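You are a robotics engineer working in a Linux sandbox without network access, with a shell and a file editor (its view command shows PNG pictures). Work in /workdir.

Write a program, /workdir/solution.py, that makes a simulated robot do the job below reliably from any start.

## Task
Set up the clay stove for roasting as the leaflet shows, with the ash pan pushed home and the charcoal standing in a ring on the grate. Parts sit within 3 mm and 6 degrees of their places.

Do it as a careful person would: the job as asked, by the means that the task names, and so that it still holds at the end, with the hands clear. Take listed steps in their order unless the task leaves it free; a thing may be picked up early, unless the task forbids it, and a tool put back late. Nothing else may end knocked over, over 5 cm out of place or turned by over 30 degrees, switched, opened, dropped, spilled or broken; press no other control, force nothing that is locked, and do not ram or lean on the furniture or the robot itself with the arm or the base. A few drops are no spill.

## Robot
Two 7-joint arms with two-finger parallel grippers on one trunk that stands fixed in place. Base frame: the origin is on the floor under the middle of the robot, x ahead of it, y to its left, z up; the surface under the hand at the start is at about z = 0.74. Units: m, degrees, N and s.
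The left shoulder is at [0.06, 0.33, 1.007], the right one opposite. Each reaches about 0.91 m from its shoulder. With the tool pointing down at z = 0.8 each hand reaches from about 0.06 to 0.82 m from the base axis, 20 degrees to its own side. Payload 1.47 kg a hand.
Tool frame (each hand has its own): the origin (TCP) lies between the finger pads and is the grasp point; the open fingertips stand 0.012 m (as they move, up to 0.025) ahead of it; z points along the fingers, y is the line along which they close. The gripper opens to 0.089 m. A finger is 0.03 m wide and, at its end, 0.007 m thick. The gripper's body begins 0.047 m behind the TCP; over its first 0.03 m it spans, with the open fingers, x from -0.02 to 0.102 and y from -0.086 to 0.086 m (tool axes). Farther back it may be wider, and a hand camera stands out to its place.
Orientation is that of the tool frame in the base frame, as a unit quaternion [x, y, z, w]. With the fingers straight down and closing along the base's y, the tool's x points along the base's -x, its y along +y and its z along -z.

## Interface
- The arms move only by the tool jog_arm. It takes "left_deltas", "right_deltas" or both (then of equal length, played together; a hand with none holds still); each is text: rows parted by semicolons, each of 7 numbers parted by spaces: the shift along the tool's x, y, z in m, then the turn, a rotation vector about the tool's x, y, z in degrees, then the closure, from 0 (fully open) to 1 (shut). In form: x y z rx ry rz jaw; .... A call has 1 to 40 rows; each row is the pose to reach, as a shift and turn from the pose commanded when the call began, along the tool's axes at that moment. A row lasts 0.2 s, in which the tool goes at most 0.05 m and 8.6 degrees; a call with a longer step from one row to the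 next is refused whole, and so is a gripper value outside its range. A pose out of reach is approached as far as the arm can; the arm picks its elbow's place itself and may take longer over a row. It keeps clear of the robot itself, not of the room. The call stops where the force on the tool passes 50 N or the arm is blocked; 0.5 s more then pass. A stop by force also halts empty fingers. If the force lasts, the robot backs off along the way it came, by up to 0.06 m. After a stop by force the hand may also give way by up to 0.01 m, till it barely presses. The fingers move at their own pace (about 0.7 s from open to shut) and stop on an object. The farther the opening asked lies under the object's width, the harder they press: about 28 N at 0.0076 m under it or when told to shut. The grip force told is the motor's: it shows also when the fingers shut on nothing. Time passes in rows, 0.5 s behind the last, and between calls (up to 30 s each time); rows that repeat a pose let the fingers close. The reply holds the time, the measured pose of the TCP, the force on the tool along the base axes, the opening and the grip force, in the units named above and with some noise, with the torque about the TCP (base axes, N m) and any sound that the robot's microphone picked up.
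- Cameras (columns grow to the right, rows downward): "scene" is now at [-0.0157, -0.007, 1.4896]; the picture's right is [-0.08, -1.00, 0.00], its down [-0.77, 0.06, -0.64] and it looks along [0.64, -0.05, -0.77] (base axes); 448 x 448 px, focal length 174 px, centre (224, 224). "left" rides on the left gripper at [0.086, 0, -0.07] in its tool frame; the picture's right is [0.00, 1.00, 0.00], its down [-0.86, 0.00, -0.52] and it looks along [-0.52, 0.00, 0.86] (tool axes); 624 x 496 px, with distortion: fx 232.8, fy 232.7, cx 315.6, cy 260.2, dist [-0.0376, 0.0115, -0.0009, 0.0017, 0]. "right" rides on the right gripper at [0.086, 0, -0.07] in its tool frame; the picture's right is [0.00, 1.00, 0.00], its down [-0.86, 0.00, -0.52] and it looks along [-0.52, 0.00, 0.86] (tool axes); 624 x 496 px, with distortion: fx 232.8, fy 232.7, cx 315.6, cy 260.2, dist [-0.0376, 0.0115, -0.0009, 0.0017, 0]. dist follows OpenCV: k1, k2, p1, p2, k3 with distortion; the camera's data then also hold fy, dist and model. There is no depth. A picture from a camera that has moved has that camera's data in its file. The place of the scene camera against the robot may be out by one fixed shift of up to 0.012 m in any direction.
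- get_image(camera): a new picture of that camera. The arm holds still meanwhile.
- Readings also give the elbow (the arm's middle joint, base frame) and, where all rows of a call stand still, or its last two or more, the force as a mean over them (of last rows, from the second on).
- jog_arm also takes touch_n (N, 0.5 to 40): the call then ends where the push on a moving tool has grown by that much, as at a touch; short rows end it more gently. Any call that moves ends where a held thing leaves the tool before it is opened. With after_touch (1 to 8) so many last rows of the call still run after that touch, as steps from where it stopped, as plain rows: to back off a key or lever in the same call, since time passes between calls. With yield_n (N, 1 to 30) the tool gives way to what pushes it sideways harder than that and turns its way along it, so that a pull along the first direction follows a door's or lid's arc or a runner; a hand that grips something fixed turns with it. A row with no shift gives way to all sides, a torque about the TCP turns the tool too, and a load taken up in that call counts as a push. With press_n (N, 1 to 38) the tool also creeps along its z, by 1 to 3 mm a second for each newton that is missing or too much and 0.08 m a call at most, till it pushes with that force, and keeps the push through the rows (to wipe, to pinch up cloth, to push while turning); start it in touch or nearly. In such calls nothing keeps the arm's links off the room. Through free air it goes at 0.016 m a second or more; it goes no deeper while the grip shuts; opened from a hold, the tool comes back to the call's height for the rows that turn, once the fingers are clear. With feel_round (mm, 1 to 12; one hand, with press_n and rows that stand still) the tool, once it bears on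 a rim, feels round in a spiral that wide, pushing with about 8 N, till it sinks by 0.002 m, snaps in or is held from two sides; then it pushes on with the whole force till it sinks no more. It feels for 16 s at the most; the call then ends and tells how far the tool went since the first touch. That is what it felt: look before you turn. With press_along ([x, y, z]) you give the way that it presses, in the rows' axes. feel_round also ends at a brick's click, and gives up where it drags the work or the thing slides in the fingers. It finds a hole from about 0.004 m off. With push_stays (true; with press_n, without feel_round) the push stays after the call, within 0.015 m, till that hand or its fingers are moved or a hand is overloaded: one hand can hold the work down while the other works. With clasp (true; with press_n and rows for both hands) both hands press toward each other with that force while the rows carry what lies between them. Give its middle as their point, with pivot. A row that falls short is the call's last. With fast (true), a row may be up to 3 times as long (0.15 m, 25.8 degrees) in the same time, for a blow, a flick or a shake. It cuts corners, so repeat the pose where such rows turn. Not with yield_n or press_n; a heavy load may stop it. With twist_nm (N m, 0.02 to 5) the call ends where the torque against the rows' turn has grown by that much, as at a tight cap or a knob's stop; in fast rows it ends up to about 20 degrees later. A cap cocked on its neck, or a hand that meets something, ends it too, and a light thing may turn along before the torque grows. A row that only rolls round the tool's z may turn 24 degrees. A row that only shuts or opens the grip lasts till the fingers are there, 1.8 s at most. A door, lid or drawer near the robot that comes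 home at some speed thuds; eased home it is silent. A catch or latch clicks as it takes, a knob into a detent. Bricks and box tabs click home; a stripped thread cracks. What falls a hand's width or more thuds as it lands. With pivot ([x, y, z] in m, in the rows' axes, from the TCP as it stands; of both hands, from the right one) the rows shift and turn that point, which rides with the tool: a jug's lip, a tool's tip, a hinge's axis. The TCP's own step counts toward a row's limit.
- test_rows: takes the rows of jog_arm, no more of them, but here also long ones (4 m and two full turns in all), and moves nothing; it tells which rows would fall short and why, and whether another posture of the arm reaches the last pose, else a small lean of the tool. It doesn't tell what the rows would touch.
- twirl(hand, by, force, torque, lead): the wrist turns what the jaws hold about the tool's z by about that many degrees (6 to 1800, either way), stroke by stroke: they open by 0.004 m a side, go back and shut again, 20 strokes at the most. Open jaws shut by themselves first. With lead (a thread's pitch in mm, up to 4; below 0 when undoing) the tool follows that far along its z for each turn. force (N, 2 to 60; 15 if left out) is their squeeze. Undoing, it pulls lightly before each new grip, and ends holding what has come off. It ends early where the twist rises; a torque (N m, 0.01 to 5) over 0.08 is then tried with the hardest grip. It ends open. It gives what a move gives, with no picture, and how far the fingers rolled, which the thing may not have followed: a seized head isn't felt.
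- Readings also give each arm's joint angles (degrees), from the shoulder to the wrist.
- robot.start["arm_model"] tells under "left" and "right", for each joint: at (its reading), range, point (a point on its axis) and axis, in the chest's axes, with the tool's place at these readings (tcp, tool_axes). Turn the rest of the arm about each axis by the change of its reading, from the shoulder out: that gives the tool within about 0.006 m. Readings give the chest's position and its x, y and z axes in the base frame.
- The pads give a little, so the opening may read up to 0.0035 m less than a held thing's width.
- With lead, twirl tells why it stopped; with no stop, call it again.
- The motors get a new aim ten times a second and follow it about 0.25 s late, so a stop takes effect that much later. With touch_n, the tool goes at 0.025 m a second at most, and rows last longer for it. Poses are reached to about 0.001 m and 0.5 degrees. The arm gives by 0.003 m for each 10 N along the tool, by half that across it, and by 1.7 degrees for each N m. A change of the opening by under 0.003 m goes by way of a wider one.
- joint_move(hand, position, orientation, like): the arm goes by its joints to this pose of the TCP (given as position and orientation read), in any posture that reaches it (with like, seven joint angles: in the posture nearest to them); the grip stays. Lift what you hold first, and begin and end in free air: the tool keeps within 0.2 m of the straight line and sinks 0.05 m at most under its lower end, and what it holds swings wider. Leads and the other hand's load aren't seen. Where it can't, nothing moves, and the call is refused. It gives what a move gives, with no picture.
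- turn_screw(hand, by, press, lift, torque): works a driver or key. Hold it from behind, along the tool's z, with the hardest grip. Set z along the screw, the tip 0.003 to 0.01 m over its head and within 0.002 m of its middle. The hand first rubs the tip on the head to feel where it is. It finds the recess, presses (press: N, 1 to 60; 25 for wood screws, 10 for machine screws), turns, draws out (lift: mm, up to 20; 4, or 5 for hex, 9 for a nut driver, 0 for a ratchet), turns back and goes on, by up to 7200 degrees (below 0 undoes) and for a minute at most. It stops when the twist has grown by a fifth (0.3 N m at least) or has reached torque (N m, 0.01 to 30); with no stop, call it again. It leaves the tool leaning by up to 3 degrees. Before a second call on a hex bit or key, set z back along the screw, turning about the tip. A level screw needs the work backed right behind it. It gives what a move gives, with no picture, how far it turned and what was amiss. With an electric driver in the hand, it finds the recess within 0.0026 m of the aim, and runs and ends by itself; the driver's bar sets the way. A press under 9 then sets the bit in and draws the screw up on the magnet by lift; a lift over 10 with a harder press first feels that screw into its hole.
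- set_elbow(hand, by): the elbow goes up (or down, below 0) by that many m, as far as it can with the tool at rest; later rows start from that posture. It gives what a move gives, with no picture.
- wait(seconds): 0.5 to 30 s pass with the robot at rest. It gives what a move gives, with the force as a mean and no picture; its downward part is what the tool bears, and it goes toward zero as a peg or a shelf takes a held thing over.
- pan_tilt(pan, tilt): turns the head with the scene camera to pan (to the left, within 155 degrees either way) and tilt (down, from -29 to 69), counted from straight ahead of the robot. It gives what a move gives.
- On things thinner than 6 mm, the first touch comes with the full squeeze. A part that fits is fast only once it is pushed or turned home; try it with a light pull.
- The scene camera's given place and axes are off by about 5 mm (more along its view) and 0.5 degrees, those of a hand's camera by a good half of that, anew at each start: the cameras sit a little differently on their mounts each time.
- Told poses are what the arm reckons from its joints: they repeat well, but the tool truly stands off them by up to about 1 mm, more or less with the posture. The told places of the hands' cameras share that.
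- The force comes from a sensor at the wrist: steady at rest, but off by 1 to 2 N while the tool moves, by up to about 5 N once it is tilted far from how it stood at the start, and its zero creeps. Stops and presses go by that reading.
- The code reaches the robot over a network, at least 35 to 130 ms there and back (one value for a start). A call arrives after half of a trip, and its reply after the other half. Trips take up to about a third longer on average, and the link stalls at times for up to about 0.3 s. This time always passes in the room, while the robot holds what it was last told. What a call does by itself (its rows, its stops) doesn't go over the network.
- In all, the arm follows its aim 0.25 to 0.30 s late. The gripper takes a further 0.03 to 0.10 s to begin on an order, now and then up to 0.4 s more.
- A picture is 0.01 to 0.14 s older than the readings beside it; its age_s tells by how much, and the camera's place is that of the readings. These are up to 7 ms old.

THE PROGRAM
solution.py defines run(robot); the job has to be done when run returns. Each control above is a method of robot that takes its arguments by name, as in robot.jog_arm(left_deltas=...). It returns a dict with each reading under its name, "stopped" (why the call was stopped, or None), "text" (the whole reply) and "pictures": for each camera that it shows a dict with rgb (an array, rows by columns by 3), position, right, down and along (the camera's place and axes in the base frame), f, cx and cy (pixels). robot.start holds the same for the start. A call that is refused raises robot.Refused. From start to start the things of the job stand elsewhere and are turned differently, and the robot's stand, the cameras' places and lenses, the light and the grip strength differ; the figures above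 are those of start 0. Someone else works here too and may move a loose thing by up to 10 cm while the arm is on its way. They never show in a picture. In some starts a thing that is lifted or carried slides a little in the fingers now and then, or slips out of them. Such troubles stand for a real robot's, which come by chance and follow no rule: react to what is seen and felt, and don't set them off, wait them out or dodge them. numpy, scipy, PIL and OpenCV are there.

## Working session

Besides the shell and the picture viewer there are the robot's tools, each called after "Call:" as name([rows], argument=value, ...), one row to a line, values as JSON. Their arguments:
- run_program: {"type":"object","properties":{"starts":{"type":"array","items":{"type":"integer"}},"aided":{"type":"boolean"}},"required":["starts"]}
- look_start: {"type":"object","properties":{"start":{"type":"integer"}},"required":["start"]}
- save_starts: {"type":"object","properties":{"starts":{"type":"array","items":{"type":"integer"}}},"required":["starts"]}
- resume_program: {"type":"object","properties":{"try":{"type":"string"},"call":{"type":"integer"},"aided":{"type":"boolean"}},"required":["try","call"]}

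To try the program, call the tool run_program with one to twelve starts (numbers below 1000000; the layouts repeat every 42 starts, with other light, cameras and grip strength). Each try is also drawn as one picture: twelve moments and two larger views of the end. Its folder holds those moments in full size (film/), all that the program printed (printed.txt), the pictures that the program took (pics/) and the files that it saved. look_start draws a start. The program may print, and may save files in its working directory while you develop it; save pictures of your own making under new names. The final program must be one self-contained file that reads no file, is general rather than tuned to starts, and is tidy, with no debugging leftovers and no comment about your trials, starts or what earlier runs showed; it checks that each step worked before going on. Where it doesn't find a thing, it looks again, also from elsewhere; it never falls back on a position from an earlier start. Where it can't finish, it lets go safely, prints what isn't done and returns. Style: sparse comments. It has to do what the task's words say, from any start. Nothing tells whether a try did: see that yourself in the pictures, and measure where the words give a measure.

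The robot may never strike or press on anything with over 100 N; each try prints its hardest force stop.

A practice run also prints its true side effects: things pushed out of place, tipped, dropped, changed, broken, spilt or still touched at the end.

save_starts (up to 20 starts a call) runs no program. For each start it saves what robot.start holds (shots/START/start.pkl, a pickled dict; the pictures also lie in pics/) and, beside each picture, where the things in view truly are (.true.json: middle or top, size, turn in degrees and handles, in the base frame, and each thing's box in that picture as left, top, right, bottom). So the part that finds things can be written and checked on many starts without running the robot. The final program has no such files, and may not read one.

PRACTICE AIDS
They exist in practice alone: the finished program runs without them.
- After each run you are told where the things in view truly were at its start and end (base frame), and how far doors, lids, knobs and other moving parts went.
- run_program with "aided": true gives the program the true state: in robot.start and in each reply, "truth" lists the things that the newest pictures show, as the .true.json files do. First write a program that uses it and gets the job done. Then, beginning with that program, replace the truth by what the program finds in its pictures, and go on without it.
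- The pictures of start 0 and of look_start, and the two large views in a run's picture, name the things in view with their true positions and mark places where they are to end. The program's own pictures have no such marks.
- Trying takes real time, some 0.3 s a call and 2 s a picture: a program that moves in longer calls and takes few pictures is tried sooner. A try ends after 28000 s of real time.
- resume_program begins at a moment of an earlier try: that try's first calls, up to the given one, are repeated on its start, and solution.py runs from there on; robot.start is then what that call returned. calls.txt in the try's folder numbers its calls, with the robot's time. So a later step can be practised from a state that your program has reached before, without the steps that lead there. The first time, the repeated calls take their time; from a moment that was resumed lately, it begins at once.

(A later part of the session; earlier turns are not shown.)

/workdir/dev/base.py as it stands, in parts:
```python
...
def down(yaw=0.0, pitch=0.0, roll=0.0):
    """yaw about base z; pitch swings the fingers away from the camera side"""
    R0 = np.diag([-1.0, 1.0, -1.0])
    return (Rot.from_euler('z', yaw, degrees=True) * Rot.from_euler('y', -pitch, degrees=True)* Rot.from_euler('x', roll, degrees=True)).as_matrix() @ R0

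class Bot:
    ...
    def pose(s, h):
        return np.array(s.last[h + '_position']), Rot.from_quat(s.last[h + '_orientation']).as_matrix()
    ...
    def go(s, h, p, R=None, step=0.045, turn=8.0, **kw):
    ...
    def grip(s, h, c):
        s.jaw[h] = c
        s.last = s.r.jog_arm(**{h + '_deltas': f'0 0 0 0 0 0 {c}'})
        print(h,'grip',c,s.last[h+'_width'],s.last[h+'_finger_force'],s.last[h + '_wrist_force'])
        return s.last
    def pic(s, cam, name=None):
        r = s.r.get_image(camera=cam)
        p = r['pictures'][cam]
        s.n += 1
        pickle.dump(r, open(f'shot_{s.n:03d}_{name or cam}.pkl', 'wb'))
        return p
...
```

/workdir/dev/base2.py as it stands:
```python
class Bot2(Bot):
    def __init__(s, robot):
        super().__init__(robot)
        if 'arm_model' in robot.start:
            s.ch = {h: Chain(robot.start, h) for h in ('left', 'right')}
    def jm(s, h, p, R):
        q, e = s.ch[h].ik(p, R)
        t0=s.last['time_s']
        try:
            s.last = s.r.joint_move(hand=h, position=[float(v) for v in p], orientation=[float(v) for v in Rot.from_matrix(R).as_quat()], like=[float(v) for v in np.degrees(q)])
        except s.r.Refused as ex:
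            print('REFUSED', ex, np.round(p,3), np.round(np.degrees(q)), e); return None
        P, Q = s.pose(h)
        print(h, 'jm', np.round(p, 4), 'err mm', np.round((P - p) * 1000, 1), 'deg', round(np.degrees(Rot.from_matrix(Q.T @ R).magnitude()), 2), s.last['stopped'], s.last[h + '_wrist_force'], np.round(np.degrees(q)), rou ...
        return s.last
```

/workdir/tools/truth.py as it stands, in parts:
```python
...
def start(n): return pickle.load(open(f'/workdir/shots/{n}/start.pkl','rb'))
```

View /workdir/v/a.png

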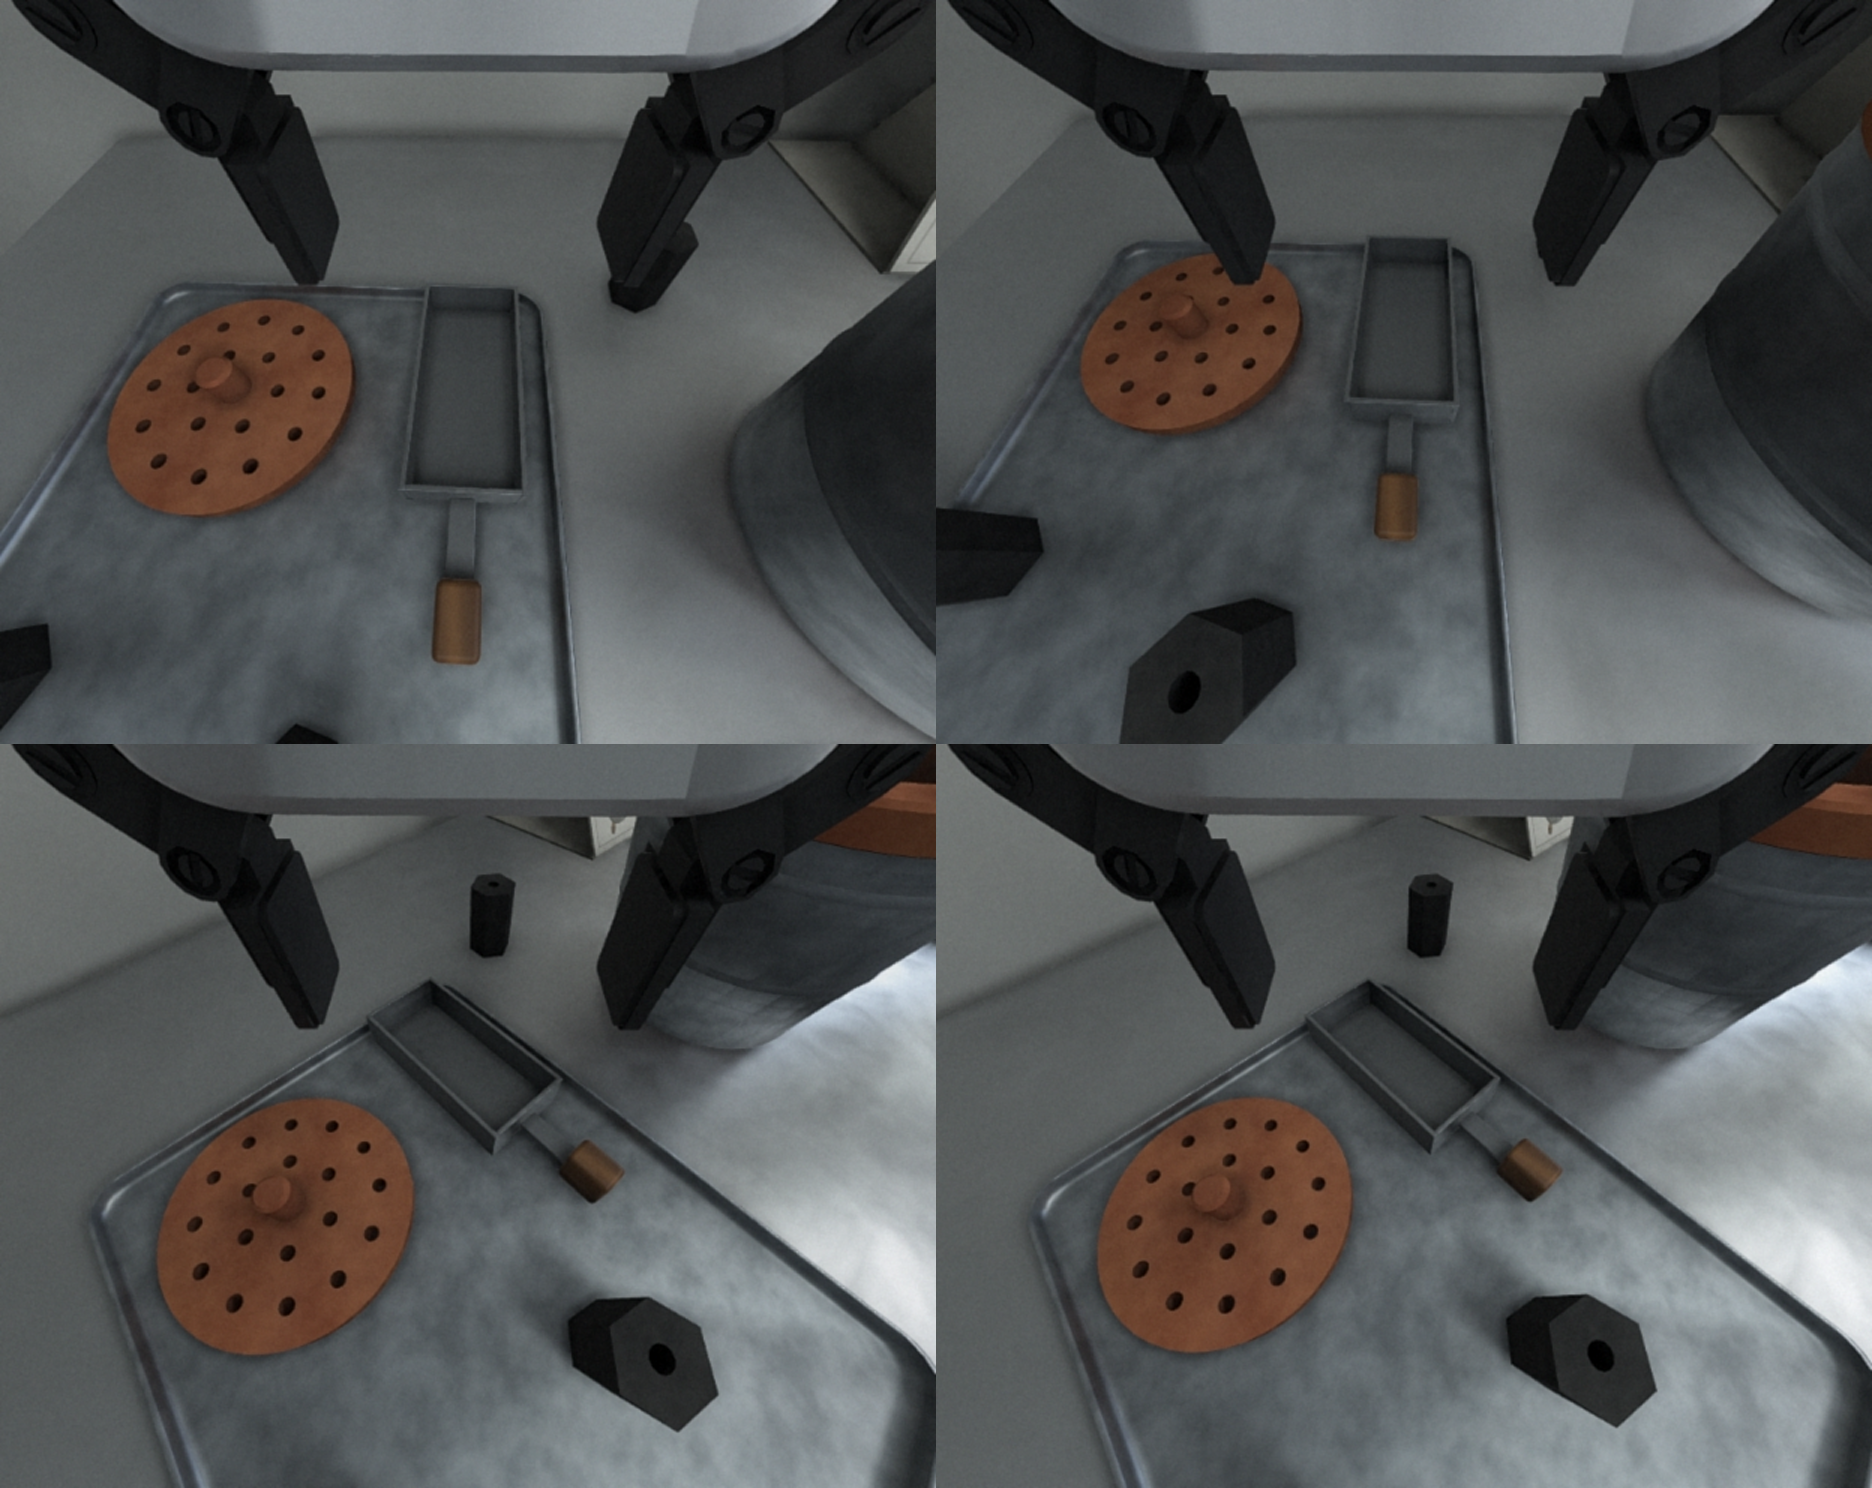

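View /workdir/v/b.png

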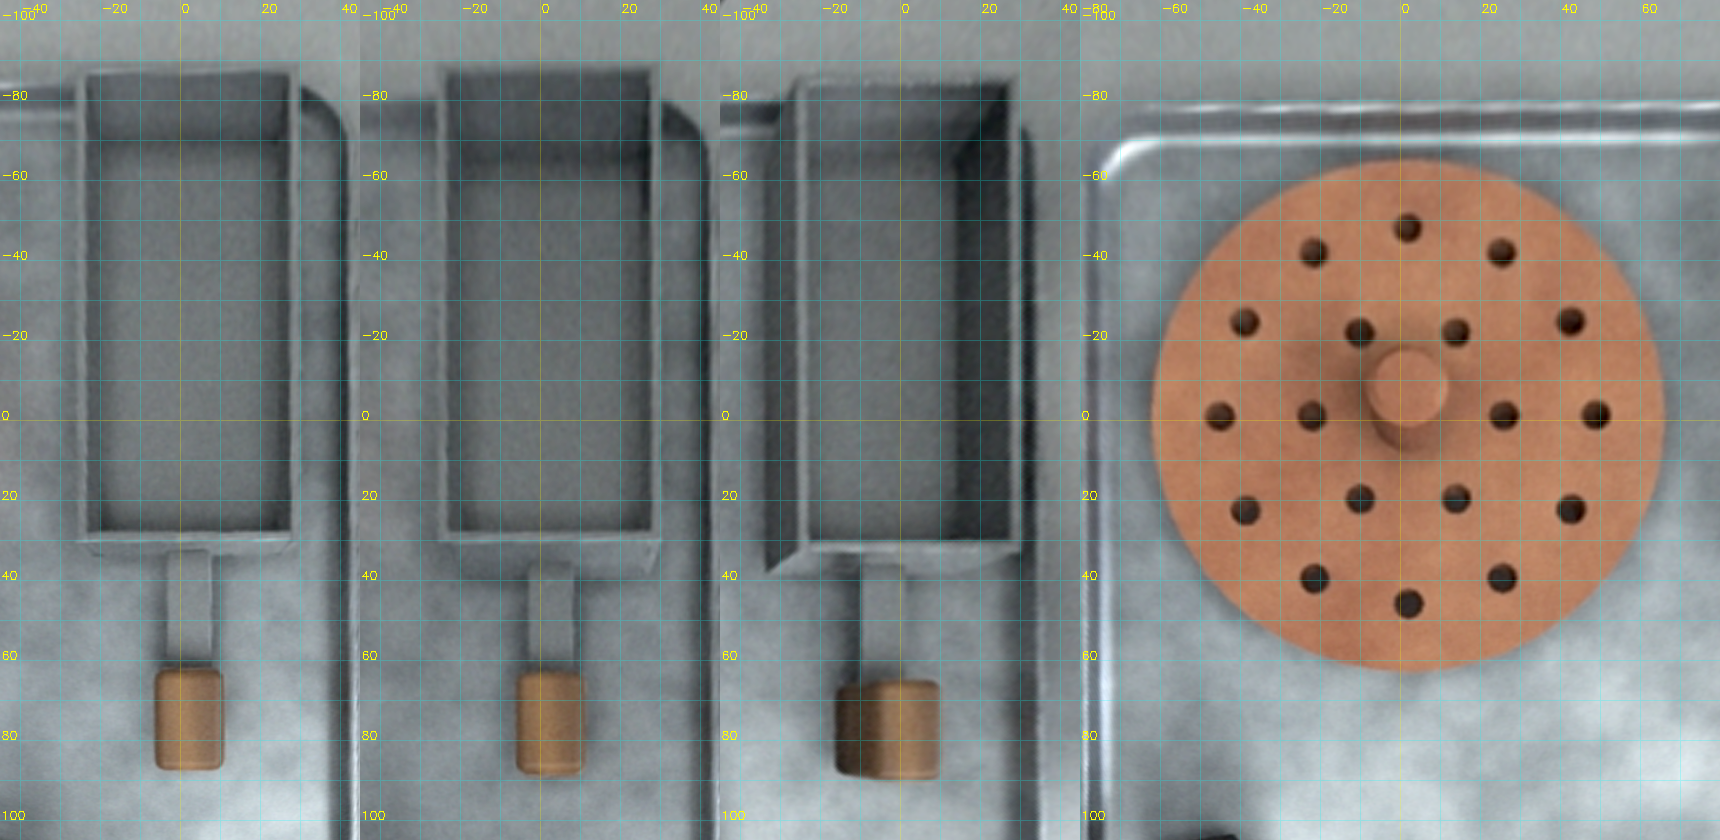

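```bash
cd /workdir; cat > dev/e3.py <<'E'
def U(a): return np.array([math.cos(math.radians(a)), math.sin(math.radians(a)), 0])
Z=np.array([0,0,1.0])
def run(robot):
    b = Bot2(robot)
    def tr(name,cam='scene'):
        r=robot.get_image(camera=cam)
        print('   TRUTH',[(t['centre'],t['yaw'],t['tilt'],t['foot_top_z']) for t in r['truth'] if t['name']==name])
    def mean(h):
        r=robot.wait(seconds=0.6); b.last=r; print('   F',r[h+'_mean force'],r[h+'_moment'])
    S=np.array([0.625,-0.083,0])
    # briquette out of the way
    h='right'
    P=np.array([0.489,-0.078,0]); R=down(12+30,0)
    R=down(-18,18)
    b.jm(h,P+0.92*Z,R); b.grip(h,0.4); b.go(h,P+0.80*Z,R,touch_n=5); b.grip(h,1); b.go(h,P+0.86*Z,R)
    P=np.array([0.33,-0.2,0]); b.go(h,P+0.86*Z,R); b.go(h,P+0.795*Z,R,touch_n=2); b.grip(h,0.4); b.go(h,P+0.95*Z,R)
    b.jm(h,[0.35,-0.35,1.05],down(-40))
    h='left'
    P=np.array([0.67,0.133,0])-0.076*U(-3); R=down(-3)
    b.jm(h,P+0.92*Z,R); b.grip(h,0.5); b.go(h,P+0.775*Z,R,touch_n=5); b.pic(h,'panbefore'); mean(h); b.grip(h,1); b.go(h,P+0.85*Z,R); mean(h); b.pic(h,'panheld'); tr('ash pan',h)
    R=down(0)
    b.go(h,[0.36,0.133,0.86],R); b.go(h,S-0.262*U(0)+0.86*Z,R);  b.go(h,S-0.262*U(0)+0.788*Z,R); b.go(h,S-0.262*U(0)+0.788*Z,R); b.pic(h,'pandoor'); tr('ash pan',h)
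    b.go(h,S-0.165*U(0)+0.788*Z,R,step=0.01,touch_n=5); b.pic(h,'panhalf'); tr('ash pan',h); mean(h)
    b.grip(h,0.55); tr('ash pan',h)
    R=down(0,28)
    b.go(h,S-0.175*U(0)+0.787*Z,R); b.grip(h,1); b.pic(h,'pantilt'); tr('ash pan',h)
    b.go(h,S-0.11*U(0)+0.787*Z,R,step=0.003,touch_n=5); b.pic(h,'panhome'); tr('ash pan',h); tr('clay stove',h); print(b.last['text'])
    b.grip(h,0.55); b.go(h,S-0.19*U(0)+0.83*Z,R); tr('ash pan',h); b.pic(h,'panhome2')
    b.go(h,S-0.19*U(0)+0.98*Z,down(0))
    # grate
    P=np.array([0.694,0.26,0]); R=down(-63)
    b.jm(h,P+0.95*Z,down(-3-60)); b.go(h,P+0.786*Z,R,touch_n=5); mean(h); b.grip(h,1); b.go(h,P+0.98*Z,R); mean(h); b.pic(h,'grateheld'); tr('clay grate',h)
    R=down(-60)
    b.jm(h,S+0.98*Z,R); b.go(h,S+0.93*Z,R); b.pic(h,'grateabove'); b.go(h,S+0.82*Z,R,step=0.005,touch_n=4); b.pic(h,'gratein'); tr('clay grate',h); mean(h)
    b.grip(h,0.6); b.go(h,S+0.98*Z,R); tr('clay grate',h); b.pic(h,'grateseated')
    b.jm(h,[0.45,0.35,1.05],down(-40))
    h='right'
    P=np.array([0.363,-0.346,0]); R=down(-60)
    b.jm(h,P+0.9*Z,R); b.grip(h,0.5);b.go(h,P+0.772*Z,R,touch_n=5); mean(h); b.grip(h,1); b.go(h,P+0.98*Z,R); mean(h); tr('pot rest',h)
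    P=S+0.087*U(240)
    b.jm(h,P+0.98*Z,R); b.go(h,P+0.945*Z,R); b.pic(h,'restabove'); tr('pot rest',h); b.go(h,P+0.91*Z,R,step=0.002,touch_n=3); mean(h); b.pic(h,'reston');tr('pot rest',h)
    b.grip(h,0.5); b.go(h,P+0.98*Z,R); tr('pot rest',h); b.pic(h,'restdone')
    P=np.array([0.635,-0.423,0]); R=down(63-180)
    b.jm(h,P+0.98*Z,R); b.grip(h,0.6); b.go(h,P+0.779*Z,R,touch_n=5); mean(h); b.pic(h,'grillbefore'); b.grip(h,1); b.go(h,P+0.80*Z,R); mean(h); b.pic(h,'grillheld'); tr('round grill',h)
    b.go(h,P+0.775*Z,R,step=0.003,touch_n=4); b.grip(h,0.6); b.go(h,P+0.98*Z,R)
    # weigh the stove
    P=S+0.088*U(180); R=down(-90)
    b.jm(h,P+0.98*Z,R); b.grip(h,0.4); b.go(h,P+0.885*Z,R,touch_n=5); mean(h); b.grip(h,1); mean(h); b.pic(h,'rimgrip'); tr('clay stove',h)
    for dz in (0.003,0.006,0.009,0.012):
        b.go(h,P+(0.885+dz)*Z,R); mean(h); tr('clay stove',h)
    b.go(h,P+0.885*Z,R); mean(h)
    for a in range(10,61,10):
        b.go(h,S+0.088*U(180-a)+0.885*Z,down(-90-a),turn=2.5); mean(h); tr('clay stove',h)
    b.grip(h,0.4); b.go(h,b.pose(h)[0]+0.1*Z); tr('clay stove',h)
E
cat dev/base.py dev/kin.py dev/base2.py dev/e3.py > solution.py
```

```text
(no output)
```

Call:
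run_program(starts=[0], aided=true)

```text
start 0: the program ran to its end; ended at 171 s after 141 calls; force stops 0; side effects: none; picture: runs/007_start0/film.png
truly, at the start (base frame, m): clay stove middle [0.625, -0.083, 0.821], turned -90.0 degrees; ash pan middle [0.67, 0.133, 0.758], turned -93.0 degrees; clay grate middle [0.694, 0.26, 0.762], turned -93.0 degrees; charcoal briquette middle [0.612, 0.45, 0.767], turned 40.0 degrees; charcoal briquette middle [0.573, 0.318, 0.772], turned 68.0 degrees; charcoal briquette middle [0.778, 0.013, 0.767], turned -94.0 degrees; charcoal briquette middle [0.446, 0.376, 0.767], turned -178.0 degrees; charcoal briquette middle [0.541, 0.193, 0.772], turned 104.0 degrees; charcoal briquette middle [0.489, -0.078, 0.767], turned -168.0 degrees; pot rest middle [0.363, -0.346, 0.752], turned 41.0 degrees; pot rest middle [0.592, -0.253, 0.752], turned -171.0 degrees; pot rest middle [0.438, -0.311, 0.752], turned -159.0 degrees; round grill middle [0.635, -0.423, 0.759], turned 63.0 degrees; charcoal tray middle [0.604, 0.219, 0.747], turned -93.0 degrees
truly, at the end (base frame, m): clay stove middle [0.633, -0.069, 0.821], turned -136.0 degrees; ash pan middle [0.549, 0.01, 0.763], turned -131.0 degrees; clay grate middle [0.634, -0.07, 0.832], turned -137.0 degrees; charcoal briquette middle [0.612, 0.45, 0.767], turned 40.0 degrees; charcoal briquette middle [0.573, 0.318, 0.772], turned 68.0 degrees; charcoal briquette middle [0.778, 0.013, 0.767], turned -94.0 degrees; charcoal briquette middle [0.446, 0.376, 0.767], turned -178.0 degrees; charcoal briquette middle [0.541, 0.193, 0.772], turned 104.0 degrees; charcoal briquette middle [0.33, -0.2, 0.767], turned -168.0 degrees; pot rest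 middle [0.548, -0.09, 0.902], turned -5.0 degrees; pot rest middle [0.438, -0.311, 0.752], turned -159.0 degrees; round grill middle [0.636, -0.422, 0.759], turned 63.0 degrees; charcoal tray middle [0.604, 0.219, 0.747], turned -93.0 degrees
, -10.3] [-0.03, -0.93, -0.21]
   TRUTH [([0.621, -0.083, 0.821], -89.0, 0, [0.74, 0.902])]
right go [ 0.537 -0.083  0.894] err mm [-1.9 -0.7 -6.1] deg 0.85 None [6.0, -0.4, -16.1] [27.4, 17.5, 0.0, 107.7, 0.1, 55.6, -62.8] 146.5
   F [6.02, -0.53, -16.18] [0.11, -0.75, -0.12]
   TRUTH [([0.62, -0.083, 0.822], -89.0, 0, [0.74, 0.903])]
right go [ 0.537 -0.083  0.897] err mm [-1.  -0.8  4.8] deg 0.49 None [3.8, -0.9, -15.0] [27.2, 16.4, 0.1, 107.1, 0.3, 57.0, -62.9] 148.6
   F [3.68, -0.82, -15.6] [-0.05, -0.67, -0.1]
   TRUTH [([0.616, -0.083, 0.828], -89.0, 5, [0.738, 0.918])]
right go [ 0.537 -0.083  0.885] err mm [-2.   3.2  9.6] deg 0.7 None [-9.0, -2.7, -0.7] [27.5, 16.4, 0.3, 108.7, 0.0, 54.2, -62.4] 150.7
   F [-7.88, -2.23, -1.71] [0.03, -1.05, -0.23]
right go [ 0.5383 -0.0677  0.885 ] err mm [-0.8  5.4  3.3] deg 1.9 None [-7.6, 2.6, 1.8] [29.4, 19.0, -0.1, 105.9, 0.1, 54.8, -52.6] 153.4
   F [-8.0, 2.32, 2.59] [-0.25, -0.8, 0.29]
   TRUTH [([0.622, -0.072, 0.821], -96.0, 0, [0.74, 0.902])]
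right go [ 0.5423 -0.0529  0.885 ] err mm [1.3 0.  3. ] deg 0.34 None [-7.2, 1.5, 6.1] [31.2, 21.0, -1.5, 103.0, 0.4, 55.9, -40.7] 156.5
   F [-7.07, 1.61, 6.46] [-0.18, -0.59, 0.75]
   TRUTH [([0.626, -0.07, 0.821], -100.0, 0, [0.74, 0.902])]
right go [ 0.5488 -0.039   0.885 ] err mm [ 3.8 -1.6  3. ] deg 0.72 None [-2.2, 0.9, 8.5] [32.9, 23.4, -2.7, 99.5, 0.7, 56.9, -30.5] 159.3
   F [-2.73, 0.59, 9.21] [-0.25, -0.76, 1.09]
   TRUTH [([0.631, -0.07, 0.821], -109.0, 0, [0.74, 0.902])]
right go [ 0.5576 -0.0264  0.885 ] err mm [ 2.3 -1.8  2.3] deg 0.36 None [-1.8, -1.5, 12.9] [34.6, 26.2, -4.0, 95.3, 1.7, 58.7, -19.8] 162.4
   F [-1.84, -1.42, 13.01] [-0.64, -0.65, 0.98]
   TRUTH [([0.633, -0.069, 0.821], -117.0, 0, [0.74, 0.902])]
right go [ 0.5684 -0.0156  0.885 ] err mm [ 0.6 -1.7  1.6] deg 0.28 None [-1.6, -3.3, 15.8] [35.9, 29.0, -5.4, 91.2, 2.8, 60.2, -10.0] 165.0
   F [-1.6, -3.87, 15.01] [-0.64, -0.6, 1.02]
   TRUTH [([0.633, -0.071, 0.821], -127.0, 0, [0.74, 0.902])]
right go [ 0.581  -0.0068  0.885 ] err mm [-1.4  0.9  0.5] deg 0.35 None [-5.0, -2.1, 16.0] [37.0, 32.0, -6.6, 86.8, 4.2, 61.4, -0.8] 167.6
   F [-5.06, -1.98, 16.22] [-0.77, -0.39, 0.95]
   TRUTH [([0.633, -0.069, 0.821], -136.0, 0, [0.74, 0.902])]
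right grip 0.4 0.0536 0.1 [-0.3, -0.3, -0.1]
right go [ 0.5789 -0.0083  0.9679] err mm [ 0.2 -0.7 -0.3] deg 0.11 None [-0.1, -0.1, -0.1] [35.7, 28.9, -6.2, 77.7, 4.7, 74.3, 0.8] 171.3
   TRUTH [([0.633, -0.069, 0.821], -136.0, 0, [0.74, 0.902])]
```

```bash
cd /workdir/runs/007_start0; cat printed.txt | cut -c1-230 | sed -e 's/; the commanded pose.*//' | head -130
```

```text
right jm [ 0.489 -0.078  0.92 ] err mm [-0.3  0.2 -0.3] deg 0.38 None [-0.2, 0.9, -0.4] [  36.    2.   -1.  127.  -21.   43. -112.] 0.0001 [39.9, 1.9, -4.7, 126.5, -21.3, 42.9, -112.3] 1.8
right grip 0.4 0.0528 0.0 [-0.4, 0.8, -0.3]
right go [ 0.489 -0.078  0.8  ] err mm [ 0.1 -0.4 -0.4] deg 0.19 None [-0.6, 1.1, -0.4] [35.0, 15.8, -2.2, 131.1, -32.4, 25.0, -100.6] 8.4
right grip 1 0.0312 27.9 [-0.4, 0.7, -0.4]
right go [ 0.489 -0.078  0.86 ] err mm [-0.2 -0.6 -0.4] deg 0.25 None [-0.5, 0.8, -1.1] [33.5, 7.8, 0.6, 130.2, -26.3, 33.3, -106.8] 10.6
right go [ 0.33 -0.2   0.86] err mm [ 0.   0.9 -0.6] deg 0.38 None [-0.5, 0.8, -1.1] [33.3, -32.5, -1.7, 169.2, -26.5, 34.0, -109.2] 12.2
right go [ 0.33  -0.2    0.795] err mm [-0.1 -0.5  4.7] deg 0.3 stopped in row 2 (right hand): the force on the tool changed by as much as was asked
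right grip 0.4 0.0532 0.0 [-0.4, 0.7, -0.5]
right go [ 0.33 -0.2   0.95] err mm [ 0.1 -0.4  0. ] deg 0.38 None [-0.4, 0.8, -0.3] [37.7, -44.1, -3.0, 159.9, -19.9, 54.9, -116.7] 18.1
right jm [ 0.35 -0.35  1.05] err mm [ 0.1 -0.2  0.2] deg 0.26 None [0.2, 0.2, 0.2] [  -4.  -37.   -0.  136.   -0.   81. -144.] 0.0 [-5.1, -37.2, 0.6, 135.9, 0.6, 81.3, -144.8] 1.7
left jm [0.5941 0.137  0.92  ] err mm [ 0.4  0.3 -0.1] deg 0.21 None [0.3, 0.2, 0.2] [  15.   21.    6.   97.   -3.   62. -161.] 0.0 [13.1, 21.2, 7.8, 97.3, -3.1, 61.8, -161.1] 1.8
left grip 0.5 0.0445 0.1 [0.0, 0.3, -0.2]
left go [0.5941 0.137  0.775 ] err mm [-0.  -0.2  0. ] deg 0.16 None [0.0, 0.1, 0.3] [13.0, 33.5, 7.7, 104.4, -6.1, 42.6, -159.1] 29.2
   F [-0.08, 0.05, 0.17] [0.0, -0.01, 0.0]
left grip 1 0.0181 27.6 [0.1, 0.1, 0.2]
left go [0.5941 0.137  0.85  ] err mm [-0.3 -0.3  0. ] deg 0.37 None [0.0, 0.1, -0.6] [12.0, 26.1, 9.2, 102.4, -5.6, 51.9, -159.5] 33.0
   F [-0.03, 0.09, -1.02] [-0.01, 0.09, 0.0]
   TRUTH [([0.669, 0.132, 0.833], -93.0, 0, [0.82, 0.847])]
left go [0.36  0.133 0.86 ] err mm [-0.7  1.3 -0.7] deg 0.41 None [0.3, 0.0, -1.0] [17.0, -12.3, 16.4, 149.0, 4.9, 42.8, -150.9] 36.2
left go [ 0.363 -0.083  0.86 ] err mm [ 1.3 -0.4  0.5] deg 0.16 None [0.0, 0.5, -1.2] [31.6, 16.7, 23.3, 115.8, -8.6, 49.0, -120.4] 38.0
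left go [ 0.363 -0.083  0.788] err mm [ 0.2 -0.6  0.8] deg 0.16 None [0.0, 0.0, -0.7] [33.1, 24.7, 21.3, 118.3, -13.7, 39.2, -116.8] 39.0
left go [ 0.363 -0.083  0.788] err mm [-0.3  0.7 -0.4] deg 0.68 None [-0.1, 0.1, -1.2] [33.1, 24.7, 21.3, 118.4, -13.5, 39.2, -116.4] 39.9
   TRUTH [([0.438, -0.082, 0.77], -89.0, 0, [0.757, 0.784])]
left go [ 0.46  -0.083  0.788] err mm [-77.1   1.4  -0.9] deg 0.66 stopped in row 4 (left hand): the force on the tool changed by as much as was asked
   TRUTH [([0.458, -0.081, 0.77], -89.0, 0, [0.756, 0.783])]
   F [-0.57, 0.08, -1.34] [0.0, 0.07, 0.0]
left grip 0.55 0.0405 0.1 [0.1, 0.1, 0.2]
   TRUTH [([0.457, -0.083, 0.76], -90.0, 5, [0.74, 0.78])]
left go [ 0.45  -0.083  0.787] err mm [ 0.4 -0.1 -0.1] deg 0.26 None [0.0, 0.4, 0.1] [50.5, 27.0, -0.6, 117.8, -53.0, 26.2, -83.3] 45.8
left grip 1 0.0 20.8 [0.0, 0.1, 0.1]
   TRUTH [([0.507, -0.084, 0.763], -90.0, 6, [0.74, 0.786])]
left go [ 0.515 -0.083  0.787] err mm [-56.7   0.7   0.9] deg 0.23 stopped in row 5 (left hand): the force on the tool changed by as much as was asked
   TRUTH [([0.513, -0.085, 0.763], -90.0, 7, [0.74, 0.787])]
   TRUTH [([0.625, -0.083, 0.821], -90.0, 0, [0.74, 0.902])]
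time_s: 48.6
left_position: [0.4583, -0.0823, 0.7879]
left_orientation: [-0.002, 0.97, 0.0, 0.242]
left_wrist_force: [-0.2, 0.4, 0.9]
left_moment: [-0.01, -0.05, -0.02]
left_width: 0.0
left_finger_force: 22.0
left_joint angles: [49.8, 27.4, -0.6, 117.0, -52.8, 26.1, -84.1]
left_elbow: [0.178, 0.192, 1.2431]
right_position: [0.3502, -0.3499, 1.0502]
right_orientation: [0.341, 0.94, 0.001, -0.001]
right_wrist_force: [0.0, -0.2, 0.1]
right_moment: [0.03, 0.0, 0.01]
right_width: 0.0532
right_finger_force: 0.1
right_joint angles: [-5.0, -37.2, 0.7, 135.9, 0.5, 81.3, -144.7]
right_elbow: [-0.0751, -0.3182, 1.272]
left joints allow a turn about the tool's z of: [100.0, -340.0]
chest position: [-0.0, -0.0001, 1.007]
chest axes: [[1.0, 0.0, 0.0], [0.0, 1.0, 0.0], [0.0, 0.0, 1.0]]
head pan, tilt: [-4.6, 50.4]
stopped in row 5 (left hand): the force on the tool changed by as much as was asked
left grip 0.55 0.0401 0.1 [-1.1, -0.2, 1.0]
left go [ 0.435 -0.083  0.83 ] err mm [ 0.7  0.6 -0.2] deg 0.26 None [0.0, 0.2, 0.2] [49.9, 20.1, 2.5, 120.4, -48.9, 30.9, -87.2] 51.2
   TRUTH [([0.513, -0.085, 0.763], -90.0, 7, [0.74, 0.787])]
left go [ 0.435 -0.083  0.98 ] err mm [-0.5 -0.7  0.5] deg 0.36 None [0.1, 0.4, 0.0] [34.8, 16.9, 15.1, 93.9, -4.4, 69.6, -129.3] 52.9
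left jm [0.694 0.26  0.95 ] err mm [0.2 0.  0.3] deg 0.22 None [0.2, 0.1, 0.2] [  6.  35.  -0.  71.   0.  74. 123.] 0.0 [7.1, 35.2, -1.3, 70.7, 0.9, 74.2, 122.7] 5.8
left go [0.694 0.26  0.786] err mm [ 0.   0.4 -0.4] deg 0.25 None [0.0, 0.0, 0.1] [7.8, 44.6, -2.1, 82.8, 1.9, 52.7, 122.4] 65.8
   F [-0.05, 0.15, 0.1] [-0.01, 0.0, 0.01]
left grip 1 0.0177 28.0 [-0.2, 0.2, 0.0]
left go [0.694 0.26  0.98 ] err mm [-0.4 -0.4  0.4] deg 0.51 None [0.2, 0.1, -1.9] [8.7, 34.8, -3.5, 66.5, 1.6, 78.7, 122.3] 70.0
   F [0.1, 0.13, -2.62] [-0.03, 0.04, 0.01]
   TRUTH [([0.694, 0.259, 0.956], -93.0, 0, [0.938, 0.973])]
REFUSED it found no way there; nothing moved [ 0.625 -0.083  0.98 ] [ 36.  68.  -0.   8.   0. 103. 156.] 0.014170927891995064
left go [ 0.625 -0.083  0.93 ] err mm [ 0.8 -0.8  1.2] deg 0.25 None [0.1, 0.2, -3.0] [35.6, 60.7, 1.7, 30.0, -1.2, 89.2, 156.4] 74.1
left go [ 0.625 -0.083  0.82 ] err mm [ 0.9 -0.4 35.9] deg 0.41 stopped in row 18 (left hand): the force on the tool changed by as much as was asked
   TRUTH [([0.626, -0.084, 0.832], -91.0, 0, [0.815, 0.849])]
   F [0.11, 0.16, -2.29] [0.0, 0.03, 0.0]
left grip 0.6 0.0352 0.2 [0.1, 0.3, -0.1]
left go [ 0.625 -0.083  0.98 ] err mm [ -0.3   1.3 -34.6] deg 0.32 None [-0.1, 0.3, 0.0] [35.8, 62.5, 0.8, 24.3, -0.5, 92.9, 156.2] 82.2
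   TRUTH [([0.625, -0.084, 0.832], -91.0, 0, [0.815, 0.849])]
left jm [0.45 0.35 1.05] err mm [-0.5  0.4 -0.2] deg 0.33 None [0.0, 0.1, -0.3] [ -3. -17.   0. 121.   0.  76. 137.] 0.0 [-3.0, -17.4, 0.1, 121.1, -0.2, 76.2, 137.0] 2.9
right jm [ 0.363 -0.346  0.9  ] err mm [-0.5 -0.2 -0.2] deg 0.1 None [-0.1, -0.1, 0.1] [  -3.  -28.   -0.  155.   -0.   53. -123.] 0.0001 [-3.5, -28.5, 0.5, 155.3, 0.3, 53.3, -123.4] 1.3
right grip 0.5 0.0441 0.0 [-0.2, 0.0, 0.0]
right go [ 0.363 -0.346  0.772] err mm [-0.4  0.6  0.1] deg 0.1 None [-0.2, 0.2, 0.3] [-2.7, -5.9, -0.3, 162.9, -0.1, 23.0, -122.9] 93.2
   F [-0.2, 0.06, 0.24] [0.02, -0.05, 0.02]
right grip 1 0.0236 27.8 [-0.3, 0.1, 0.2]
right go [ 0.363 -0.346  0.98 ] err mm [ 0.   0.1 -0.7] deg 0.28 None [-0.4, -0.2, -0.3] [-3.0, -33.9, 0.0, 145.4, 0.0, 68.4, -122.7] 96.9
   F [-0.14, -0.06, -0.19] [0.04, -0.03, 0.01]
   TRUTH [([0.364, -0.346, 0.96], 41.0, 0, [0.947, 0.972]), ([0.592, -0.253, 0.752], -171.0, 0, [0.74, 0.764]), ([0.438, -0.311, 0.752], -159.0, 0, [0.74, 0.764])]
right jm [ 0.5815 -0.1583  0.98  ] err mm [ 0.8  0.5 -0.5] deg 0.26 None [-0.1, -0.3, -0.1] [  18.   15.    0.   96.    0.   69. -102.] 0.0 [19.2, 14.9, -1.1, 96.1, 0.3, 69.0, -101.6] 1.8
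right go [ 0.5815 -0.1583  0.945 ] err mm [-0.5 -0.5  1.2] deg 0.3 None [0.1, 0.0, 0.0] [18.9, 15.8, -0.7, 100.5, 0.1, 63.6, -102.0] 100.7
   TRUTH [([0.581, -0.159, 0.925], 42.0, 0, [0.913, 0.937]), ([0.592, -0.253, 0.752], -171.0, 0, [0.74, 0.764]), ([0.438, -0.311, 0.752], -159.0, 0, [0.74, 0.764])]
right go [ 0.5815 -0.1583  0.91  ] err mm [-0.8 -0.9 12.2] deg 0.15 stopped in row 15 (right hand): the force on the tool changed by as much as was asked
   F [-0.15, -0.33, 0.3] [0.0, -0.03, 0.01]
   TRUTH [([0.581, -0.159, 0.902], 42.0, 0, [0.89, 0.914]), ([0.592, -0.253, 0.752], -171.0, 0, [0.74, 0.764]), ([0.438, -0.311, 0.752], -159.0, 0, [0.74, 0.764])]
right grip 0.5 0.0448 0.0 [0.0, -0.1, 0.1]
right go [ 0.5815 -0.1583  0.98  ] err mm [-0.3 -0.9  0.3] deg 0.28 None [-0.3, 0.1, 0.1] [18.4, 14.6, -0.2, 96.4, 0.0, 68.9, -102.0] 107.8
   TRUTH [([0.581, -0.159, 0.902], 42.0, 0, [0.89, 0.914]), ([0.592, -0.253, 0.752], -171.0, 0, [0.74, 0.764]), ([0.438, -0.311, 0.752], -159.0, 0, [0.74, 0.764])]
right jm [ 0.635 -0.423  0.98 ] err mm [-0.3  0.8 -0.1] deg 0.14 None [0.0, -0.3, 0.0] [ -9.  22.   0.  87.   0.  72. -72.] 0.0 [-9.6, 21.7, 0.6, 86.5, -0.2, 71.9, -72.1] 2.4
right grip 0.6 0.0355 0.1 [-0.1, -0.3, 0.0]
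right go [ 0.635 -0.423  0.779] err mm [ 0.  -0.5 -0.6] deg 0.14 None [-0.1, 0.0, 0.3] [-10.0, 35.2, 0.9, 100.4, -0.7, 44.5, -71.9] 120.7
   F [-0.11, -0.07, 0.18] [0.01, -0.02, 0.01]
right grip 1 0.008 27.9 [-0.1, 0.2, 0.1]
right go [ 0.635 -0.423  0.8  ] err mm [0.5 0.2 0.6] deg 0.14 None [0.0, -0.1, -3.6] [-10.1, 33.0, 1.0, 100.0, -0.7, 47.1, -71.8] 124.0
   F [-0.17, -0.09, -3.89] [0.03, -0.02, 0.01]
   TRUTH [([0.636, -0.422, 0.78], 63.0, 0, [0.766, 0.794])]
right go [ 0.635 -0.423  0.775] err mm [ 0.6 -0.1  3.7] deg 0.26 stopped in row 9 (right hand): the force on the tool changed by as much as was asked
right grip 0.6 0.0355 0.0 [0.0, -0.1, 0.1]
right go [ 0.635 -0.423  0.98 ] err mm [-1.2  1.4 -0.4] deg 0.14 None [-0.2, 0.0, -0.5] [-10.4, 21.2, 1.7, 87.2, -0.7, 71.4, -71.7] 130.8
right jm [ 0.537 -0.083  0.98 ] err mm [ 0.1 -0.1 -0.3] deg 0.3 None [-0.1, -0.4, 0.0] [ 27.  12.   0.  99.   0.  68. -63.] 0.0 [28.3, 12.5, -0.9, 99.3, -0.2, 68.3, -62.3] 1.5
right grip 0.4 0.0536 0.0 [0.0, 0.1, 0.1]
right go [ 0.537 -0.083  0.885] err mm [ 0.1 -0.   0.4] deg 0.36 None [-0.2, 0.0, 0.1] [27.5, 17.6, -0.1, 108.3, 0.0, 54.2, -62.9] 137.9
   F [-0.09, 0.06, 0.14] [0.01, -0.03, 0.02]
right grip 1 0.0256 27.8 [2.5, 0.5, 0.0]
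   F [2.92, 0.37, 0.28] [0.09, -1.09, -0.29]
   TRUTH [([0.625, -0.083, 0.821], -90.0, 0, [0.74, 0.902])]
right go [ 0.537 -0.083  0.888] err mm [ 1.3 -0.9 -1.9] deg 0.99 None [8.3, 0.7, -5.0] [27.7, 17.0, -0.3, 109.2, -0.4, 52.8, -62.3] 142.4
   F [8.16, 0.17, -4.59] [0.28, -1.05, 0.07]
   TRUTH [([0.624, -0.083, 0.821], -89.0, 0, [0.74, 0.902])]
right go [ 0.537 -0.083  0.891] err mm [-1.2 -1.  -4.2] deg 0.44 None [7.0, -0.8, -10.1] [27.4, 17.4, -0.1, 108.3, 0.1, 54.7, -62.8] 144.4
   F [7.41, -0.68, -10.3] [-0.03, -0.93, -0.21]
   TRUTH [([0.621, -0.083, 0.821], -89.0, 0, [0.74, 0.902])]
right go [ 0.537 -0.083  0.894] err mm [-1.9 -0.7 -6.1] deg 0.85 None [6.0, -0.4, -16.1] [27.4, 17.5, 0.0, 107.7, 0.1, 55.6, -62.8] 146.5
   F [6.02, -0.53, -16.18] [0.11, -0.75, -0.12]
   TRUTH [([0.62, -0.083, 0.822], -89.0, 0, [0.74, 0.903])]
right go [ 0.537 -0.083  0.897] err mm [-1.  -0.8  4.8] deg 0.49 None [3.8, -0.9, -15.0] [27.2, 16.4, 0.1, 107.1, 0.3, 57.0, -62.9] 148.6
   F [3.68, -0.82, -15.6] [-0.05, -0.67, -0.1]
   TRUTH [([0.616, -0.083, 0.828], -89.0, 5, [0.738, 0.918])]
right go [ 0.537 -0.083  0.885] err mm [-2.   3.2  9.6] deg 0.7 None [-9.0, -2.7, -0.7] [27.5, 16.4, 0.3, 108.7, 0.0, 54.2, -62.4] 150.7
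   F [-7.88, -2.23, -1.71] [0.03, -1.05, -0.23]
right go [ 0.5383 -0.0677  0.885 ] err mm [-0.8  5.4  3.3] deg 1.9 None [-7.6, 2.6, 1.8] [29.4, 19.0, -0.1, 105.9, 0.1, 54.8, -52.6] 153.4
   F [-8.0, 2.32, 2.59] [-0.25, -0.8, 0.29]
   TRUTH [([0.622, -0.072, 0.821], -96.0, 0, [0.74, 0.902])]
right go [ 0.5423 -0.0529  0.885 ] err mm [1.3 0.  3. ] deg 0.34 None [-7.2, 1.5, 6.1] [31.2, 21.0, -1.5, 103.0, 0.4, 55.9, -40.7] 156.5
   F [-7.07, 1.61, 6.46] [-0.18, -0.59, 0.75]
```

```bash
cd /workdir; cat > dev/e4.py <<'E'
def U(a): return np.array([math.cos(math.radians(a)), math.sin(math.radians(a)), 0])
Z=np.array([0,0,1.0])
def run(robot):
    b = Bot2(robot)
    import builtins
    P_=builtins.print
    def quiet(*a,**k):
        s=' '.join(str(x) for x in a)
        if 'REFUSED' in s or ('stopped' in s and 'as much as was asked' not in s): P_(s[:300])
    globals()['print']=quiet
    T=robot.start['truth']
    S=np.array([t for t in T if t['name']=='clay stove'][0]['centre'])
    def near(name,p,cam):
        r=robot.get_image(camera=cam)
        c=[t for t in r['truth'] if t['name']==name]
        if not c: return None
        return min(c,key=lambda t:np.linalg.norm(np.array(t['centre'])-p))
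    for h,names in (('left',('charcoal briquette','clay grate')),('right',('pot rest','round grill'))):
        sh=np.array([0.06,0.33 if h=='left' else -0.33,0])
        o='right' if h=='left' else 'left'
        b.jm(o,[0.3,-sh[1]*1.3,1.08],down(-90*np.sign(sh[1])))
        for t in T:
            if t['name'] not in names: continue
            p=np.array(t['centre'])
            if np.linalg.norm((p-sh)[:2])>0.67 or np.linalg.norm((p-sh)[:2])<0.28 or np.linalg.norm((p-S)[:2])<0.19: continue
            az=math.degrees(math.atan2(*(p-sh)[1::-1]))
            per=180 if 'grill' in t['name'] else 60
            def Rof(t):
                y0=t['yaw']+(0 if 'grill' in t['name'] else 90)
                want=az+180
                return down(y0+round((want-y0)/per)*per)
            R=Rof(t)
            if b.jm(h,[p[0],p[1],0.98],R) is None: continue
            ok=True
            for z in (0.98,0.90,0.85):
                b.go(h,[p[0],p[1],z],R)
                t2=near(t['name'],p,h)
                if t2 is None or np.linalg.norm(np.array(t2['centre'])-p)>0.003:
                    P_('MOVED at z',z,b.last['time_s'],t,t2); ok=False; break
            if not ok:
                b.go(h,[p[0],p[1],0.98],R); continue
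            zg=t['foot_top_z'][1]+0.024-{'charcoal briquette':0.016,'clay grate':0.018,'pot rest':0.012,'round grill':0.018}[t['name']]
            b.grip(h,0.45); b.go(h,[p[0],p[1],zg],R,step=0.02); b.grip(h,1); w=b.last[h+'_width']; t0=b.last['time_s']
            def rel(tag):
                q,Q=b.pose(h); t2=near(t['name'],q,h)
                d=np.round(Q.T@(np.array(t2['centre'])-q)*1000,1) if t2 else None
                return d,t2
            d0,_=rel('')
            lost=False
            q=sh+(p-sh)*0.8; 
            for k,w_ in enumerate(([p[0],p[1],zg+0.07],[p[0],p[1],0.99],[q[0],q[1],0.99],[p[0],p[1],0.99],[p[0],p[1],zg+0.02])):
                r=b.go(h,w_,R)
                if k in (0,2,3) and not r['stopped'] and r[h+'_width']>0.004: continue
                d,t2=rel('')
                if d is None or np.abs(d-d0).max()>1.8 or t2['tilt']>1 or r['stopped']:
                    P_('  SLIDE leg',k,round(r['time_s']-t0,1),t['name'],d0,d,t2,r[h+'_width'],r['stopped'],[l for l in r['text'].split('\n') if 'sound' in l or 'heard' in l]); d0=d
                if r[h+'_width']<0.004:
                    lost=True; P_(r['text'].split('head pan')[1]); break
            P_(t['name'],'w',w,'lost' if lost else 'ok',d0)
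            if not lost: b.go(h,[p[0],p[1],zg-0.01],R,step=0.005,touch_n=3)
            b.grip(h,0.45); b.go(h,[*b.pose(h)[0][:2],0.98],R)
    globals()['print']=P_
E
cat dev/base.py dev/kin.py dev/base2.py dev/e4.py > solution.py
```

```text
(no output)
```

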